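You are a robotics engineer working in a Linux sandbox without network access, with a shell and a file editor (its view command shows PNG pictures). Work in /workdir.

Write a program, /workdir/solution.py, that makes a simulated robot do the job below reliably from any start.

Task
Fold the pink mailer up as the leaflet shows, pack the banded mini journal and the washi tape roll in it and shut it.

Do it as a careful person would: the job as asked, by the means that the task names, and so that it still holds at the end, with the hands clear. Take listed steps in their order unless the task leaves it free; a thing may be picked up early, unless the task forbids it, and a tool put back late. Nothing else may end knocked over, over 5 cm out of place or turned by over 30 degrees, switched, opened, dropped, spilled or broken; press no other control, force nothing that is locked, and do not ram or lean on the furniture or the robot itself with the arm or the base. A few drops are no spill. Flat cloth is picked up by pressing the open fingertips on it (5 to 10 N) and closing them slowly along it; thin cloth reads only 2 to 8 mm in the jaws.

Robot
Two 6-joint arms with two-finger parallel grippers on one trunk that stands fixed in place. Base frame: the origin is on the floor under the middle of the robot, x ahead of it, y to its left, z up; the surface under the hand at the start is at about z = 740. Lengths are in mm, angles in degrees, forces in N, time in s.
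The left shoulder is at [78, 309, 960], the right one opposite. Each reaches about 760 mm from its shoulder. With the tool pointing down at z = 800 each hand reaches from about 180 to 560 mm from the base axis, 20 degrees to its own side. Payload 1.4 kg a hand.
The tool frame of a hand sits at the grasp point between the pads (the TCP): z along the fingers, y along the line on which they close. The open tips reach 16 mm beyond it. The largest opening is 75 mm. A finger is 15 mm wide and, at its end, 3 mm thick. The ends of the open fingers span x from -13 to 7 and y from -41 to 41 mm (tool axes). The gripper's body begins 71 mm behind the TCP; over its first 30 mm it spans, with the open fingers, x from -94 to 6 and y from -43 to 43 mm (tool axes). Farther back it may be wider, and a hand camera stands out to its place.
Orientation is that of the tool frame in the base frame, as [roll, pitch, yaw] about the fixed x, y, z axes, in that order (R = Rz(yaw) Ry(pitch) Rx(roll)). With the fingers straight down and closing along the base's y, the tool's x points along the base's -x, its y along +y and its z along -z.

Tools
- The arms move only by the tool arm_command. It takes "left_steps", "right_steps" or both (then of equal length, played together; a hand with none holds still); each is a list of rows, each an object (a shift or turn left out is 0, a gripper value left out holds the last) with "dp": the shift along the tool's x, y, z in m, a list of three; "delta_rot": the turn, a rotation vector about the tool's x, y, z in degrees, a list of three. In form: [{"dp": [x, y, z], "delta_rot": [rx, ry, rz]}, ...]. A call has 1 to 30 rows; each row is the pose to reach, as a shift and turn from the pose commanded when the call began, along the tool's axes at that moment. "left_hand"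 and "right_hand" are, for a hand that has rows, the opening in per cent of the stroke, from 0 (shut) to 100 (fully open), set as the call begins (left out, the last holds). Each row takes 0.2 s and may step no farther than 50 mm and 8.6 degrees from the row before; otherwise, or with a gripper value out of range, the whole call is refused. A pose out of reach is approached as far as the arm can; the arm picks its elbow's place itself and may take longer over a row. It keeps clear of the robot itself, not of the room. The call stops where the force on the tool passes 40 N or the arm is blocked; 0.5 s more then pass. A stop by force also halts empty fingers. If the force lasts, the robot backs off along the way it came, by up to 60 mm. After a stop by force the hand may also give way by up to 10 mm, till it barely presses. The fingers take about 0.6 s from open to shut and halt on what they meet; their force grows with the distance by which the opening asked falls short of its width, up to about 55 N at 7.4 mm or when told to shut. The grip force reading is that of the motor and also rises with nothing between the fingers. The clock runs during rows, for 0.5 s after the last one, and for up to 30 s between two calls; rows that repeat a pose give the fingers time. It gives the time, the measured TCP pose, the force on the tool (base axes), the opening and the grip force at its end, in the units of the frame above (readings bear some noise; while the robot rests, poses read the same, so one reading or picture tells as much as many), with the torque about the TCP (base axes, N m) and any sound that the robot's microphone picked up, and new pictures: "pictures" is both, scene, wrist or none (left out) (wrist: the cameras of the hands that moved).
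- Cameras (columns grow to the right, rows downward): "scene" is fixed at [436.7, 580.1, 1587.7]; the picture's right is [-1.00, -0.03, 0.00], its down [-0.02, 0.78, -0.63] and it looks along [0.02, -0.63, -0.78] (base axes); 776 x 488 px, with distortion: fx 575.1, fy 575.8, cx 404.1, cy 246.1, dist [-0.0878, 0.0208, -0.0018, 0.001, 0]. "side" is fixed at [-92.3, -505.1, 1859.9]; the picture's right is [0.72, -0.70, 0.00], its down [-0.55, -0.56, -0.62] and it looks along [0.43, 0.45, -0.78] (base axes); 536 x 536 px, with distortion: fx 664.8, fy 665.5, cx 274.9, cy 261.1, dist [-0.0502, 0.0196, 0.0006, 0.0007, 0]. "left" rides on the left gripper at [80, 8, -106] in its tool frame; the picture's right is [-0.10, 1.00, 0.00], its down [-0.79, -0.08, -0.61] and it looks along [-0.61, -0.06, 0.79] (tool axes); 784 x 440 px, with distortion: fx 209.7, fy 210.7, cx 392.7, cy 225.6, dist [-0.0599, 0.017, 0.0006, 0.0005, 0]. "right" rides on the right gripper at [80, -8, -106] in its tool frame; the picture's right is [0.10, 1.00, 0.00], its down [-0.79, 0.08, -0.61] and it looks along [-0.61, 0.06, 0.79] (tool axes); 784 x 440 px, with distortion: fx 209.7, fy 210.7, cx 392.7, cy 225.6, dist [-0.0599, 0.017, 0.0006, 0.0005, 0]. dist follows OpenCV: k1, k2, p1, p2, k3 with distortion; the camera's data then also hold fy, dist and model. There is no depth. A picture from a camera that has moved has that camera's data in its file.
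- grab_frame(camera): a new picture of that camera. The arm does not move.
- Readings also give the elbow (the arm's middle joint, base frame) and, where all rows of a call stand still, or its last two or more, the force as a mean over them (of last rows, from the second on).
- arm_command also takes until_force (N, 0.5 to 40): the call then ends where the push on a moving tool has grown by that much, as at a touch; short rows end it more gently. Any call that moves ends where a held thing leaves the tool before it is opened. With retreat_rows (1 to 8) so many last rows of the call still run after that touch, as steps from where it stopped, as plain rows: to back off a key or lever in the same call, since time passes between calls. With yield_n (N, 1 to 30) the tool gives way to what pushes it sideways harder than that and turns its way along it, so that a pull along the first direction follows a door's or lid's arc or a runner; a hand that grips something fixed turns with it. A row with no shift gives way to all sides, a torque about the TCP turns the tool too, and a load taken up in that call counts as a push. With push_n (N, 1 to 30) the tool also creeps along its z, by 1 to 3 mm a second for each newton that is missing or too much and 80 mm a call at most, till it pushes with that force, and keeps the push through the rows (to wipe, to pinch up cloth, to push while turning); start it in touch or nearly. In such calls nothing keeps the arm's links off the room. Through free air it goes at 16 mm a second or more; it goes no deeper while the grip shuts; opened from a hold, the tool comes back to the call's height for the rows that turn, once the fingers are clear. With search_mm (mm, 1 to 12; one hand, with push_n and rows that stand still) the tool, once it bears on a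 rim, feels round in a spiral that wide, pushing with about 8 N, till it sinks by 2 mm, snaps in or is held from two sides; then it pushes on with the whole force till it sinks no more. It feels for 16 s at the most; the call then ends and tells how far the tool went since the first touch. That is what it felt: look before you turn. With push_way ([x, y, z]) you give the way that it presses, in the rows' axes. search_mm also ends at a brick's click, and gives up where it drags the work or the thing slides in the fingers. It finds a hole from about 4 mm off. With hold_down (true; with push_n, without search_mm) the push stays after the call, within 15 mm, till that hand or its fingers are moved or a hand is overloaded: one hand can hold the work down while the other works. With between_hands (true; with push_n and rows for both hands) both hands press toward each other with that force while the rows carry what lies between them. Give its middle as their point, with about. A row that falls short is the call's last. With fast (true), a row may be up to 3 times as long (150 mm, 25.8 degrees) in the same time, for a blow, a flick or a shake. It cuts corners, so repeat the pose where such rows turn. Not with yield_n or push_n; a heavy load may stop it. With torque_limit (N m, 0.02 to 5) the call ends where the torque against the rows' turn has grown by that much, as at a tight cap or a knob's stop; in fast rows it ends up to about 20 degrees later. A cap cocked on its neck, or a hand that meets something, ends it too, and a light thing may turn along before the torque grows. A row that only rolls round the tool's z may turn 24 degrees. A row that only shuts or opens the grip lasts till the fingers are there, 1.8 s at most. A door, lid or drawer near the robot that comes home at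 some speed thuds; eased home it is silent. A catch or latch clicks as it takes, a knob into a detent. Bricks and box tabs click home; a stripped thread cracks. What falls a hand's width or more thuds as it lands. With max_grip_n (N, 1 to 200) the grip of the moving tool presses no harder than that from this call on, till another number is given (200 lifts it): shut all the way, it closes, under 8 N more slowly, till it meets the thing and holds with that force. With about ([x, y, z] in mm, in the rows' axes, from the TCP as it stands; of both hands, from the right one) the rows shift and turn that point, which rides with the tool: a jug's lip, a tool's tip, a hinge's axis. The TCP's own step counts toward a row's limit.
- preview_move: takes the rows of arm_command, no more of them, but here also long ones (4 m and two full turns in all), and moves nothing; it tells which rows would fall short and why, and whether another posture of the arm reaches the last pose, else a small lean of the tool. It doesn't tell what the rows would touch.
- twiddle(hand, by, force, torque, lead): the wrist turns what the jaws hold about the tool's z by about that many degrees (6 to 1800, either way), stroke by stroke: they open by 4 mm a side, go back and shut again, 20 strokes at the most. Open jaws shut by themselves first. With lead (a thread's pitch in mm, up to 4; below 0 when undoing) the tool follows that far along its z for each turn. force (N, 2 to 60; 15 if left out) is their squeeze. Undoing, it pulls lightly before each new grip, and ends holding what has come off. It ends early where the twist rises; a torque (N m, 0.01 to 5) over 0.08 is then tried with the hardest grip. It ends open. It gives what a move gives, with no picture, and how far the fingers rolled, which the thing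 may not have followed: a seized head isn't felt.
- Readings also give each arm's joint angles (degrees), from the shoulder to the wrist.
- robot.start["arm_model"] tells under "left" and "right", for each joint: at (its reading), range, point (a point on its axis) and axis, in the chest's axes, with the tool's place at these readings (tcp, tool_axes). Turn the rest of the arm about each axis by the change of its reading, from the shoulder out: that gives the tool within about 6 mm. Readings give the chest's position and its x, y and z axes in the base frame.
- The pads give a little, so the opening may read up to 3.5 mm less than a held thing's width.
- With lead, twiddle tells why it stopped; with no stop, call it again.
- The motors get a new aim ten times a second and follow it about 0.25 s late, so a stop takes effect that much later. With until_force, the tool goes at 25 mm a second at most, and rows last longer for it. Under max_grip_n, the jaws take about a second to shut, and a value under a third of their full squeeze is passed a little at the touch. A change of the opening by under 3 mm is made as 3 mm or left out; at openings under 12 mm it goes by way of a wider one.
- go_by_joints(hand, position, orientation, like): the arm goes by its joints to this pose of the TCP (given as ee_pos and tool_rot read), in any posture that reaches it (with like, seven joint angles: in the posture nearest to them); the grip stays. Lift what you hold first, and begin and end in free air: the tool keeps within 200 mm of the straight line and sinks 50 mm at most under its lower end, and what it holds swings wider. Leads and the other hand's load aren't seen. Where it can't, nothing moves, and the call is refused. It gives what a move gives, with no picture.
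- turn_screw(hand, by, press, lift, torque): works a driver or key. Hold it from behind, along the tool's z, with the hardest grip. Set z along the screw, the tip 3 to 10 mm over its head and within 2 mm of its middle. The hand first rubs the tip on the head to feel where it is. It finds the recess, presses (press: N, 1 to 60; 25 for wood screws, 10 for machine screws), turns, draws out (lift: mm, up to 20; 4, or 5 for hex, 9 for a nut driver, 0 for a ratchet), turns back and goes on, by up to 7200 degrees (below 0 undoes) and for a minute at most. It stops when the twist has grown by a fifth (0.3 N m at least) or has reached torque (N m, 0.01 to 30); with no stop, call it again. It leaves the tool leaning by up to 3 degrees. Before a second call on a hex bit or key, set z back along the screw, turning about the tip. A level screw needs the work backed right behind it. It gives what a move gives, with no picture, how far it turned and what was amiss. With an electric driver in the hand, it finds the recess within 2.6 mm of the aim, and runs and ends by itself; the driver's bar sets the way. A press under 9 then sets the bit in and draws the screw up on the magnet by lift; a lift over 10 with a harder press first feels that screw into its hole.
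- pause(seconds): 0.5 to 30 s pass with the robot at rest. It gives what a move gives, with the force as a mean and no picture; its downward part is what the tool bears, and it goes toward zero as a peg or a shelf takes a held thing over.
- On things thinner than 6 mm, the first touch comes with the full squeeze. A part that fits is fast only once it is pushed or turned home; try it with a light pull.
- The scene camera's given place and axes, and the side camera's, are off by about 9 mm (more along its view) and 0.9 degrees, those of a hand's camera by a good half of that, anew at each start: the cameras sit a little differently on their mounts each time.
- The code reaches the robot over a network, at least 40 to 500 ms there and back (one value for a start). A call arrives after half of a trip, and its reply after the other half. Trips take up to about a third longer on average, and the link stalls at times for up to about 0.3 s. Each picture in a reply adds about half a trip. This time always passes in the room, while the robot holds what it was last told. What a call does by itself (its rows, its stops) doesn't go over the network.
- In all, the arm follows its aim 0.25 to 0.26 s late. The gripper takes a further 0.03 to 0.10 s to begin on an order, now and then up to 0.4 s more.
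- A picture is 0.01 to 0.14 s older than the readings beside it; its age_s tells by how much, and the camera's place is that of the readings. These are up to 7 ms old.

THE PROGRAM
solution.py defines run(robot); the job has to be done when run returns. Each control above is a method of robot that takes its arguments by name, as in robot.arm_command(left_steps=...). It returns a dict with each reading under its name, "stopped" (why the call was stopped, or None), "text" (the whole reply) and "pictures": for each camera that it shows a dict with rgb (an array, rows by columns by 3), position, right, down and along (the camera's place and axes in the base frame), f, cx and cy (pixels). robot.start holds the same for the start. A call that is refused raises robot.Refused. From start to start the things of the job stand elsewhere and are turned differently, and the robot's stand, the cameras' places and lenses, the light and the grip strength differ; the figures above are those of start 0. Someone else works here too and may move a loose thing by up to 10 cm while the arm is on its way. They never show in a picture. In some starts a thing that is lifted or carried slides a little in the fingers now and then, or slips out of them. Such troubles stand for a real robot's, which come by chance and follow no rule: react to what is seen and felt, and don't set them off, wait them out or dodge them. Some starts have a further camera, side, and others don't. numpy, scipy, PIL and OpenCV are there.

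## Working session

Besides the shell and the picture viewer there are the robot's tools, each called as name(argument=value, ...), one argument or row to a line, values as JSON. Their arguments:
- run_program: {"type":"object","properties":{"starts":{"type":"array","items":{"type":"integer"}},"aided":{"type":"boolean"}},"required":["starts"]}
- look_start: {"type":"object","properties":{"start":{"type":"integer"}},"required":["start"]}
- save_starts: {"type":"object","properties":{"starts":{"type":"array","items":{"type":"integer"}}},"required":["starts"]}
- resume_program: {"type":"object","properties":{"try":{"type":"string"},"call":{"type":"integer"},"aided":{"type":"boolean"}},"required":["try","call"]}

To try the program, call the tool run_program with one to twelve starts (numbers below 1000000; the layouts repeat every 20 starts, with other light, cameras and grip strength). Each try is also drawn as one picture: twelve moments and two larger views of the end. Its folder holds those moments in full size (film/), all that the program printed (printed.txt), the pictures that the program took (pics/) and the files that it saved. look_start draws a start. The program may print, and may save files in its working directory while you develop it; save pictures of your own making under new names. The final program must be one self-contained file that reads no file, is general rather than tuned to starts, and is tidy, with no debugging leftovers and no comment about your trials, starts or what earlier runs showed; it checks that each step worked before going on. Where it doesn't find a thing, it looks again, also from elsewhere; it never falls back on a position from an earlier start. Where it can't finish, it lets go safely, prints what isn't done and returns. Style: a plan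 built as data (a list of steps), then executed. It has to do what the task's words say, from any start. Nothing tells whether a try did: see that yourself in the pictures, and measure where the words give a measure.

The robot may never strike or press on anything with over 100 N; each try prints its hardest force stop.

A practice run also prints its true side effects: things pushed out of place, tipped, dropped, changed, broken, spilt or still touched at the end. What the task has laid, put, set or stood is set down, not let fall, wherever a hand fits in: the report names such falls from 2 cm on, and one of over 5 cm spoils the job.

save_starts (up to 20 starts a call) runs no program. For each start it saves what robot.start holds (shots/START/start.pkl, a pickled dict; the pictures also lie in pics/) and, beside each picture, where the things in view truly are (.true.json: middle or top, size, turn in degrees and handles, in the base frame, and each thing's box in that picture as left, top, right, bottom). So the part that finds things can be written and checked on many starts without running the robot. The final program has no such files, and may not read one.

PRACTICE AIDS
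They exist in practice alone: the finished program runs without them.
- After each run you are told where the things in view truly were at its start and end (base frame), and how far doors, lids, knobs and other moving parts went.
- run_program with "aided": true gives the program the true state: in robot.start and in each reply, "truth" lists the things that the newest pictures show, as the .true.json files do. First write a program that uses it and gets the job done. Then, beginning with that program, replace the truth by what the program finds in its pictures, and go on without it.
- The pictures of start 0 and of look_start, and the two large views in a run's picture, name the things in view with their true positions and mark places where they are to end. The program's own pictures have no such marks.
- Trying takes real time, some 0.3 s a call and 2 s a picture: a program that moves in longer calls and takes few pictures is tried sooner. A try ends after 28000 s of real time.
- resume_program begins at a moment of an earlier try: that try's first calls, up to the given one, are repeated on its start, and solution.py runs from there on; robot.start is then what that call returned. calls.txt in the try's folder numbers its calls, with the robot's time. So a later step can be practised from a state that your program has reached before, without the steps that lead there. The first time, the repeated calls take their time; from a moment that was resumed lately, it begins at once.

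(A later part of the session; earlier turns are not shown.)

```bash
cd /workdir && sed -n 1,560p solution.py | cut -c1-220
```

```text
"""Fold a flat mailer box, pack a journal and a tape roll in it and shut it, with two soft arms.

The program keeps a model of the mailer, hinged panels that are fitted to the camera pictures before and after
every step. PLAN, at the end of the file, lists the steps and the folds that each must be seen to have made.
Lengths are in mm, angles in degrees and forces in N.
"""
import re
from collections import Counter, namedtuple
from contextlib import suppress
from functools import cached_property
from itertools import product

import cv2
import numpy as np
from scipy.linalg import block_diag, expm
from scipy.spatial import cKDTree
from scipy.spatial.transform import Rotation

TABLE = 740.0
HANDS = ('left', 'right')
SIDE = {'left': -1, 'right': 1}
OTHER = {'left': 'right', 'right': 'left'}


class Trouble(Exception):
    """A step did not go as it should."""


def require(condition, complaint):
    if not condition:
        raise Trouble(complaint)


# ---------------------------------------------------------------- frames

def rot(x=0.0, y=0.0, z=0.0):
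    """Rigid motion that turns by a rotation vector in degrees."""
    T = np.eye(4)
    T[:3, :3] = cv2.Rodrigues(np.radians([x, y, z]))[0]
    return T


def shift(x=0.0, y=0.0, z=0.0):
    T = np.eye(4)
    T[:3, 3] = x, y, z
    return T


def turn_of(T):
    return np.degrees(Rotation.from_matrix(T[..., :3, :3]).as_rotvec())


def nudged(T, step):
    """T shifted by step[:3] and turned about its own origin by step[3:], both along the outer axes."""
    return shift(*(T[:3, 3] + step[:3])) @ rot(*step[3:]) @ shift(*-T[:3, 3]) @ T


def gap(A, B):
    """The step that nudges A onto B."""
    return np.r_[B[:3, 3] - A[:3, 3], turn_of(B[:3, :3] @ A[:3, :3].T)]


def apply(T, points):
    return np.asarray(points, float) @ T[:3, :3].T + T[:3, 3]


def on_table(x, y, yaw):
    return shift(x, y, TABLE) @ rot(z=yaw)


def place_of(T):
    return np.array([T[0, 3], T[1, 3], np.degrees(np.arctan2(T[1, 0], T[0, 0]))])


def sin(degrees):
    return np.sin(np.radians(degrees))


def cos(degrees):
    return np.cos(np.radians(degrees))


inv = np.linalg.inv


# ---------------------------------------------------------------- the arms

DOWN = np.diag([-1.0, 1, -1, 1])
JOINT_LOW = np.array([-148, -88, 2, -88, 2, -118.0])
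JOINT_HIGH = np.array([173, 118, 175, 88, 178, 118.0])
JOINT_REST = np.array([0, 0, 90, 90, 90, 0.0])
STIFFNESS = np.array([80, 80, 80, 10, 10, 10.0]) * 1000
FLEX = np.array([0.05, 0.05, 0.05, 0.43, 0.6, 0.43]) / 1000
PIVOTS = np.array([[60, 0, 919.1], [80, 0, 960], [80, 0, 1224], [325, 0, 1284], [325, 0, 1210], [325, 0, 1210]])
TCP_AT_REST = np.array([281, 0, 1043.7])
WRIST = np.array([-44, 0, -166.3])
TIP = np.array([7.0, 0, 16])
BEAM = np.array([[-100, -400, 800], [172, 400, 895]])
SHOULDER = np.array([70, 300, 945])
STROKE = 75.0


def forward(hand, q):
    """Tool pose at joint angles q, with each joint's pivot and axis."""
    s = -SIDE[hand]
    axes = np.array([[0, 0, -s], [0, 1, 0], [0, 1, 0], [0, 1, 0], [s, 0, 0], [0, 0, s]], float)
    T, pivots, turned = np.eye(4), [], []
    for pivot, axis, angle in zip(PIVOTS + [0, 300 * s, 0], axes, q - JOINT_REST):
        pivots.append(apply(T, pivot))
        turned.append(T[:3, :3] @ axis)
        T = T @ shift(*pivot) @ rot(*axis * angle) @ shift(*-pivot)
    return T @ shift(*TCP_AT_REST + [0, 300 * s, 0]) @ DOWN, np.array(pivots), np.array(turned)


def inverse(hand, T):
    """Joint angles for tool poses T, and the reach that the arm has to spare there."""
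    s = -SIDE[hand]
    R = T[..., :3, :3]
    wrist = T[..., :3, 3] + R @ WRIST - [60, 300 * s, 960]
    swing = np.arctan2(wrist[..., 1], wrist[..., 0])
    c, n = np.cos(swing)[..., None], np.sin(swing)[..., None]
    Q = R @ DOWN[:3, :3]
    out, across = c * Q[..., 0, :] + n * Q[..., 1, :], c * Q[..., 1, :] - n * Q[..., 0, :]
    pitch = np.arctan2(out[..., 2], Q[..., 2, 2])
    x = np.hypot(wrist[..., 0], wrist[..., 1]) - 20 + 74 * np.sin(pitch)
    z = wrist[..., 2] + 74 * np.cos(pitch)
    upper, fore, span = 264, np.hypot(245, 60), np.hypot(x, z)
    bend = np.arccos(np.clip((span ** 2 - upper ** 2 - fore ** 2) / (2 * upper * fore), -1, 1))
    shoulder = np.arctan2(x, z) - np.arctan2(fore * np.sin(bend), upper + fore * np.cos(bend))
    elbow = bend + np.arctan2(60, 245)
    q = [-s * swing, shoulder, elbow, pitch - shoulder - elbow + np.pi,
         np.pi / 2 - s * np.arcsin(np.clip(across[..., 2], -1, 1)), s * np.arctan2(across[..., 0], across[..., 1])]
    return np.degrees(np.stack(q, -1)), upper + fore - span


def joint_torques(hand, q, push):
    """The torques in N mm with which the joints exert the wrench push, and those that the arm's weight puts on them."""
    T, pivots, axes = forward(hand, q)
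    weights = ((12, pivots[1:3].mean(0), 2), (8.3, pivots[2:4].mean(0), 3), (8, pivots[4], 4), (6, apply(T, [-44, 0, -90]), 6))
    moments = sum(np.cross(at - pivots, [0, 0, -weight]) * (np.arange(6) < joints)[:, None] for weight, at, joints in weights)
    return np.sum(axes * (np.cross(T[:3, 3] - pivots, push[:3]) + push[3:]), 1), np.sum(axes * moments, 1)


def tip_speeds(hand, q):
    """How each joint moves the fingertips."""
    T, pivots, axes = forward(hand, q)
    return np.cross(axes, apply(T, TIP) - pivots)


def digging(hand, T, way):
    """By how much friction presses a fingertip that slides along way into the table, for each newton of it."""
    speeds = tip_speeds(hand, inverse(hand, T)[0])
    give = speeds[:, 2] / STIFFNESS @ speeds
    return give @ way / give[2]


def hand_shape(width):
    """The gripper, its camera and the wrist as balls (x, y, z, radius) in the tool frame."""
    balls = []
    for z, back, thick in ((14, -2, 3), (7, -11, 4), (0, -20, 5), (-11, -35, 8), (-22, -50, 12), (-33, -98, 15), (-48, -98, 20)):
        r = thick / 2
        for x in np.linspace(back + r, 7 - r, 2 + int((7 - back) / 12)):
            balls += [(x, s * (width / 2 + r), z - r + 2, r) for s in (-1, 1)]
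    balls += [(x, y, -86, 16) for x in np.linspace(-80, -8, 4) for y in np.linspace(-29, 29, 4)]
    balls += [(x, 0, -120, 8) for x in (5, 20, 35, 50, 65)]
    return np.array(balls + [(86, 0, -118, 19), (-44, 0, -125, 34), (-44, 0, -166, 42)])


BULK = hand_shape(STROKE)[-24:]


def arm_shape(hand, q, width):
    T, pivots, axes = forward(hand, q)
    balls = hand_shape(width)
    balls[:, :3] = apply(T, balls[:, :3])
    motor = [np.r_[pivots[4] + axes[4] * -SIDE[hand] * k, 36] for k in (35, 65)]
    span = pivots[3] - pivots[2]
    knee = pivots[2] + 0.27 * span + 0.18 * np.cross(span, axes[2])
    forearm = np.c_[np.vstack([np.linspace(pivots[3], knee, 5), (knee + pivots[2]) / 2]), [38, 38, 38, 40, 46, 48]]
    return np.vstack([balls, motor, forearm])


def off_block(points, block):
    """How far points lie outside a block between two corners; below zero inside it."""
    beyond = np.maximum(block[0] - points, points - block[1])
    return np.linalg.norm(np.maximum(beyond, 0), axis=-1) + np.minimum(beyond.max(-1), 0)


def off_trunk(points):
    """How far points lie from the beam that bears the arms, and from the shoulders."""
    x, y, z = np.moveaxis(points, -1, 0)
    return np.minimum(off_block(points, BEAM), np.linalg.norm(np.stack([x, np.abs(y), z], -1) - SHOULDER, axis=-1) - 65)


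def bulk(poses):
    """The balls of the gripper's body, the camera and the wrist at these poses: their places and radii."""
    return np.einsum('...ij,kj->...ki', poses[..., :3, :3], BULK[:, :3]) + poses[..., None, :3, 3], BULK[:, 3]


def leeways(hand, poses):
    """How easily an arm takes each of these poses, in degrees or the like; below zero it can't."""
    poses = np.asarray(poses)
    (q, spare), (points, radii) = inverse(hand, poses), bulk(poses)
    return np.min([(q - JOINT_LOW).min(-1), (JOINT_HIGH - q).min(-1), spare / 2, (off_trunk(points) - radii).min(-1) / 3], 0)


def leeway(hand, poses):
    return leeways(hand, poses).min()


class Arm:
    """What is known of one arm: its calibration, its last command and its last readings."""

    def __init__(self, hand, reply):
        self.hand = hand
        self.calibrate(np.zeros(18))
        self.lag = np.zeros(6)
        self.read(reply)
        self.forget()

    def calibrate(self, errors):
        """errors: of the arm's foot, of its joints' zeros and of its camera's mount, six of each."""
        foot = shift(*PIVOTS[0] - [0, 300 * SIDE[self.hand], 0])
        self.errors, self.zero = errors, errors[6:12]
        self.foot, self.mount = nudged(foot, errors[:6]) @ inv(foot), nudged(np.eye(4), errors[12:])

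    def read(self, reply):
        self.reading = shift(*reply[self.hand + '_ee_pos'])
        self.reading[:3, :3] = Rotation.from_euler('xyz', reply[self.hand + '_tool_rot'], degrees=True).as_matrix()
        self.q = inverse(self.hand, self.reading)[0]
        self.width = reply[self.hand + '_width']
        self.force = np.array(reply[self.hand + '_contact_force'])

    def forget(self):
        """Take the place where the arm stands as its command."""
        self.push, self.agreed = np.zeros(6), False
        self.command, self.aim = self.reading.copy(), self.pose

    def relax(self, keep=0.0):
        """Drop the lag that was learnt against a load, or most of it."""
        self.lag = keep * self.lag

    def bend(self, q, push):
        exerted, weight = joint_torques(self.hand, q, push)
        return self.zero + FLEX * (weight - exerted)

    def place(self, q, push=np.zeros(6)):
        """Where the tool truly is when the joints read q."""
        return self.foot @ forward(self.hand, q + self.bend(q, push))[0]

    def joints(self, T, push=np.zeros(6)):
        """What the joints read when the tool truly is at T; at a limit of the wrist, the tool leans about the fingertips."""
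        q = inverse(self.hand, inv(self.foot) @ T)[0]
        q = q - self.bend(q, push)
        excess = (q - np.clip(q, JOINT_LOW, JOINT_HIGH))[3:]
        if excess.any():
            speeds = tip_speeds(self.hand, q)
            q = q + np.r_[np.linalg.solve(speeds[:3].T, excess @ speeds[3:]), -excess]
        return q

    @property
    def pose(self):
        return self.place(self.q, self.push)

    @property
    def miss(self):
        """How far the fingertips are from where they are aimed."""
        return np.linalg.norm(apply(self.pose, TIP) - apply(self.aim, TIP))

    def pushed(self, force):
        """The waypoint where the tool is aimed, with force added to its push."""
        return self.aim, self.push + pushing(self.aim, force)[1]

    def order(self, aim, push):
        """The command under which the soft joints hold the tool at aim while it exerts the wrench push."""
        q = self.joints(aim, push)
        q = q + np.degrees(joint_torques(self.hand, q, push)[0] / STIFFNESS) + self.lag
        return forward(self.hand, np.clip(q, JOINT_LOW, JOINT_HIGH))[0]


def pushing(T, force, at=TIP):
    """A waypoint where the tool exerts force (base axes) at its point at."""
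    force = np.asarray(force, float)
    return T, np.r_[force, np.cross(T[:3, :3] @ at, force)]


class Rig:
    """Moves the two arms in true base coordinates."""

    def __init__(self, robot):
        self.robot = robot
        self.reply = robot.start
        self.clicks = 0
        self.arms = {hand: Arm(hand, robot.start) for hand in HANDS}

    def __getitem__(self, hand):
        return self.arms[hand]

    def take(self, reply):
        self.reply = reply
        self.clicks += sum(line.count('click') for line in reply['text'].splitlines() if line.startswith('heard'))
        for arm in self.arms.values():
            arm.read(reply)

    def wait(self, seconds):
        self.take(self.robot.pause(seconds=seconds))

    def rows(self, paths, speed, spin):
        """Cut the paths, which have equally many waypoints, into rows (command, aim, push) that keep time."""
        rows = {hand: [(self[hand].command, self[hand].aim, self[hand].push)] for hand in paths}
        for points in zip(*paths.values()):
            legs, count = {}, 1
            for hand, point in zip(paths, points):
                command, aim, push = rows[hand][-1]
                goal, wrench = point if isinstance(point, tuple) else (point, np.zeros(6))
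                step, pace = gap(aim, goal), gap(command, self[hand].order(goal, wrench))
                count = max(np.linalg.norm(step[:3]) / (0.2 * speed), np.linalg.norm(step[3:]) / (0.2 * spin),
                            np.linalg.norm(pace[:3]) / min(40, 8 + 0.2 * speed), np.linalg.norm(pace[3:]) / 7, count)
                legs[hand] = aim, step, push, wrench, gap(self[hand].order(aim, push), command)
            for k in np.linspace(0, 1, int(np.ceil(count)) + 1)[1:]:
                for hand, (aim, step, push, wrench, slack) in legs.items():
                    T, w = nudged(aim, step * k), push + (wrench - push) * k
                    rows[hand].append((nudged(self[hand].order(T, w), slack * (1 - k)), T, w))
        return {hand: part[1:] for hand, part in rows.items()}

    def move(self, paths, speed=100, spin=30, dwell=0, width=None, **options):
        """Follow waypoints {hand: [pose or pushing(...)]} in straight lines; True if nothing stopped the arms."""
        longest = max(map(len, paths.values()))
        rows = self.rows({hand: path + path[-1:] * (longest - len(path)) for hand, path in paths.items()}, speed, spin)
        count = max(map(len, rows.values()))
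        for hand, part in rows.items():
            rows[hand] = part + part[-1:] * dwell
            if width is not None:
                options[hand + '_hand'] = float(np.clip(width / STROKE * 100, 0, 100))
        for first in range(0, count + dwell, 30):
            for hand, part in rows.items():
                steps = [inv(self[hand].command) @ row[0] for row in part[first:first + 30]]
                options[hand + '_steps'] = [{'dp': (D[:3, 3] / 1000).tolist(), 'delta_rot': turn_of(D).tolist()} for D in steps]
            self.take(self.robot.arm_command(**options))
            for hand, part in rows.items():
                self[hand].command, self[hand].aim, self[hand].push = part[first:first + 30][-1]
            why = self.reply['stopped']
            if why or 'out of reach' in self.reply['text']:
                self.recover(rows)
                if why and 'left the tool' in why:
                    done = min(first + int(re.search(r'row (\d+)', why + ' row 1').group(1)), count + dwell) - 1
                    return self.move({hand: [row[1:] for row in part[done:]] for hand, part in rows.items()}, speed, spin)
                return False
        return True

    def recover(self, moved):
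        """After a stop all commands lapse: a hand that stood pressing presses again."""
        lapsed = [arm for arm in self.arms.values() if self.reply['stopped'] or arm.hand in moved]
        pressing = {arm.hand: [(arm.aim, arm.push)] for arm in lapsed if arm.hand not in moved and arm.push.any()}
        for arm in lapsed:
            self.agree(arm.hand)
        if pressing:
            self.move(pressing, speed=60)

    def agree(self, hand):
        """Command the pose where the arm stands in full, so that the robot counts later steps from the same pose."""
        arm = self[hand]
        arm.forget()
        with suppress(self.robot.Refused):
            turn = Rotation.from_matrix(arm.command[:3, :3]).as_euler('xyz', degrees=True)
            self.take(self.robot.go_by_joints(hand=hand, position=arm.command[:3, 3].tolist(), orientation=turn.tolist(), like=self.reply[hand + '_joint angles']))
            arm.agreed = True

    def learn_lag(self, hand, gain=0.8):
        arm = self[hand]
        miss = arm.joints(arm.aim, arm.push) - arm.q
        arm.lag = np.clip(arm.lag + gain * miss, -5, 5)
        return arm.miss

    def settle(self, hand, within=1.5):
        """In free air, bring the fingertips to where they are aimed."""
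        for _ in range(3):
            if self.learn_lag(hand) < within:
                return
            self.move({hand: [self[hand].aim]})
        require(self[hand].miss < 10, 'the %s hand is caught on something' % hand)

    def clearance(self, hand, path, things, width=None):
        """At each of the joint angles in path, the room that the arm has from things, the table, the beam and the other arm."""
        other = self[OTHER[hand]]
        far, room = arm_shape(other.hand, inverse(other.hand, other.pose)[0], other.width), []
        for q in path:
            balls = arm_shape(hand, q, self[hand].width if width is None else width)
            at, radius = balls[:, :3], balls[:, 3]
            between = np.linalg.norm(at[:, None] - far[:, :3], axis=2) - far[:, 3] - 15
            room.append(np.min([things(at), at[:, 2] - TABLE - 5, off_trunk(at), between.min(1)] - radius, 1))
        return np.array(room)

    def route(self, hand, goal, things, width):
        """Joint angles along a way to goal that keeps clear, or at least as clear as its ends are."""
        start, out = self[hand].aim, -SIDE[hand]
        ends = [inverse(hand, T)[0] for T in (start, goal)]
        first, last = self.clearance(hand, ends, things, width) - 2

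        def detours(T):
            moves = [(0, 0, 0), (0, 0, 35), -45 * T[:3, 2], (0, 30 * out, 10), (0, 65 * out, 12), (0, 50 * out, 35), (0, 0, 80),
                     (0, 90 * out, 60), (30, 0, 140), (-50, 60 * out, 120), (20, 140 * out, 120), (0, 60 * out, 220)]
            return [(np.abs(m).sum(), inverse(hand, shift(*m) @ T)[0]) for m in moves if not any(m) or leeway(hand, [shift(*m) @ T]) > 0]

        best = None
        for (_, a), (_, b) in sorted(product(detours(start), detours(goal)), key=lambda pair: pair[0][0] + pair[1][0]):
            knots = ends[0], a, b, ends[1]
            path = [q for p, r in zip(knots, knots[1:]) for q in np.linspace(p, r, 1 + int(np.ceil(np.abs(r - p).max() / 3)))[1:]]
            path = path or ends[1:]
            gone = np.cumsum(np.abs(np.diff([ends[0]] + path, axis=0)).max(1))[:, None]
            wanted = np.minimum(20, np.minimum(first + gone, last + gone[-1] - gone))
            lack = np.linalg.norm(np.maximum(0, wanted - self.clearance(hand, path, things, width)))
            if best is None or lack < best[0]:
                best = lack, path
            if lack < 1:
                break
        return best[1]

    def travel(self, hand, goal, things, width=None):
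        """Take a hand through free air to the pose goal; things gives the room round points."""
        require(leeway(hand, [goal]) > -4, 'the %s hand cannot reach its place' % hand)
        if not self[hand].agreed:
            self.agree(hand)
        self[hand].relax()
        poses, path = [forward(hand, q)[0] for q in self.route(hand, goal, things, width)], [self[hand].aim]
        for T, following in zip(poses, poses[1:]):
            step = gap(path[-1], following)
            if np.linalg.norm(step[:3]) > 38 or np.linalg.norm(step[3:]) > 7:
                path.append(T)
        unhindered = self.move({hand: path[1:] + poses[-1:]}, speed=200, spin=36, width=width)
        require(unhindered or np.linalg.norm(gap(self[hand].pose, goal)) < 15, 'the %s arm was stopped on its way' % hand)
        self.learn_lag(hand)


# ---------------------------------------------------------------- the mailer
# Its frame: origin in the middle of the floor, x to the right, y toward the lid.
# A panel's frame: x along its crease, y away from it, z out of its inner face.

CARD = 3.0


def crease(x, y, heading):
    return shift(x, y) @ rot(z=heading - 90)


def mirrored(half):
    return half + [(-x, y) for x, y in half[::-1]]


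def panel_table():
    """name: (parent, crease in the parent's frame, outline)"""
    ear = [(3.5, 0), (3.5, 45), (6.5, 48), (39.5, 48), (54.5, 22), (56, 0)]
    wing = [(3.5, 0), (6.5, 13), (16.5, 28), (32.5, 41), (45.5, 49.5), (75.5, 49.5), (92.5, 0)]
    table = {
        'floor': (None, shift(z=CARD / 2), mirrored([(88.3, -51.5), (88.3, 51.5)])),
        'front': ('floor', crease(0, -51.5, -90), mirrored([(85, 0), (85, 57.5), (10, 57.5), (7, 50.5), (2, 47.7)])),
        'back': ('floor', crease(0, 51.5, 90), mirrored([(85, 0), (85, 58)])),
        'lid': ('back', crease(0, 58, 90), mirrored([(77, 0), (77, 100)])),
        'flap': ('lid', crease(0, 100, 90), mirrored([(73, 0), (73, 31.5), (70.3, 41.5), (63, 48.8), (53, 51.5)]))}
    for side, s in SIDE.items():
        out = 90 - 90 * s
        table.update({
            side + ' front ear': ('front', crease(-85 * s, 0, 180 - out), [(s * x, y) for x, y in ear]),
            side + ' back ear': ('back', crease(85 * s, 0, out), [(-s * x, y) for x, y in ear]),
            side + ' wing': ('lid', crease(77 * s, 0, out), [(-s * x, y) for x, y in wing]),
            side + ' outer': ('floor', crease(88.3 * s, 0, out), mirrored([(53, 0), (53, 57.9)])),
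            side + ' top': (side + ' outer', crease(0, 57.9, 90), mirrored([(49, 0), (49, 6.9)])),
            side + ' inner': (side + ' top', crease(0, 6.9, 90), mirrored([(49, 0), (45.5, 56.9), (8.5, 56.9), (8.5, 59.9)]))})
    return table


PANELS = panel_table()
CREASES = [name for name in PANELS if name != 'floor']


def dots_on(outline, step=7):
    outline = np.array(outline, np.float32)
    grid = np.mgrid[-90:91:step, -52:101:step].reshape(2, -1).T
    inside = [p for p in grid if cv2.pointPolygonTest(outline, (float(p[0]), float(p[1])), False) > 0]
    rim = [p for a, b in zip(outline, np.roll(outline, 1, 0)) for p in np.linspace(a, b, 2 + int(np.linalg.norm(b - a) / step))]
    dots = np.array(inside + rim)
    return np.c_[dots, np.zeros(len(dots))]


CORNERS = {name: np.c_[outline, np.zeros(len(outline))] for name, (_, _, outline) in PANELS.items()}
DOTS = {name: dots_on(outline) for name, (_, _, outline) in PANELS.items()}


class Mailer:
    """Where the mailer lies and how far each crease is folded."""

    def __init__(self, frame, angles=None):
        self.frame = frame
        self.angles = dict(angles or dict.fromkeys(CREASES, 0.0))

    def folded(self, changes):
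        return Mailer(self.frame, {**self.angles, **changes})

    def placed(self, x, y, yaw, pitch=0, roll=0, lift=0):
        """The same mailer at a stance: its lowest corner is lift above the table."""
        box = Mailer(rot(z=yaw) @ rot(y=roll) @ rot(x=pitch), self.angles)
        box.frame = shift(x, y, TABLE + CARD / 2 + lift - box.corners()[:, 2].min()) @ box.frame
        return box

    def stance(self):
        pitch, roll, yaw = Rotation.from_matrix(self.frame[:3, :3]).as_euler('xyz', degrees=True)
        return np.array([*self.frame[:2, 3], yaw, pitch, roll, self.corners()[:, 2].min() - TABLE - CARD / 2])

    def toward(self, other, share):
        angles = {name: angle + share * (other.angles[name] - angle) for name, angle in self.angles.items()}
        return Mailer(self.frame, angles).placed(*self.stance() + share * (other.stance() - self.stance()))

    def hinge(self, name):
        """The frame that a panel would have with its own crease flat."""
        parent, place, _ = PANELS[name]
        return (self.frame if parent is None else self.panel(parent)) @ place

    def panel(self, name):
        return self.hinge(name) @ rot(x=self.angles.get(name, 0))

    def panels(self):
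        frames = {None: self.frame}
        for name, (parent, place, _) in PANELS.items():
            frames[name] = frames[parent] @ place @ rot(x=self.angles.get(name, 0))
        return frames

    def dots(self, table=DOTS):
        frames = self.panels()
        return np.vstack([apply(frames[name], table[name]) for name in PANELS])

    def corners(self):
        return self.dots(CORNERS)

    def corners_of(self, name):
        return apply(self.panel(name), CORNERS[name])


def upright(angle, lean, camera):
    """Tool turn in a crease's frame: the fingers lie in the plane at angle about the crease, the wrist
    leans toward the camera's side by lean, and that side is +x or -x."""
    T = np.eye(4)
    T[:3, 2] = -camera * sin(lean), -cos(lean), 0
    T[:3, 0] = camera * cos(lean), -sin(lean), 0
    T[:3, 1] = np.cross(T[:3, 2], T[:3, 0])
    return rot(x=angle) @ T


def leaning(hand, heading, lean, spin=0):
    """Tool turn in the mailer's frame: the wrist leans to the front (heading 0) or to the hand's own side (90);
    the camera is on that side, turned further by spin."""
    return rot(z=heading * SIDE[hand]) @ rot(x=lean) @ rot(z=90 + spin * SIDE[hand]) @ DOWN


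def tip_at(point, turn, across=0.0):
    """Tool pose with a fingertip, across off the tool's middle, at point."""
    return shift(*point) @ turn @ shift(*-(TIP + [0, across, 0]))


def polar(along, radius, angle):
    return np.array([along, radius * cos(angle), radius * sin(angle)])
```

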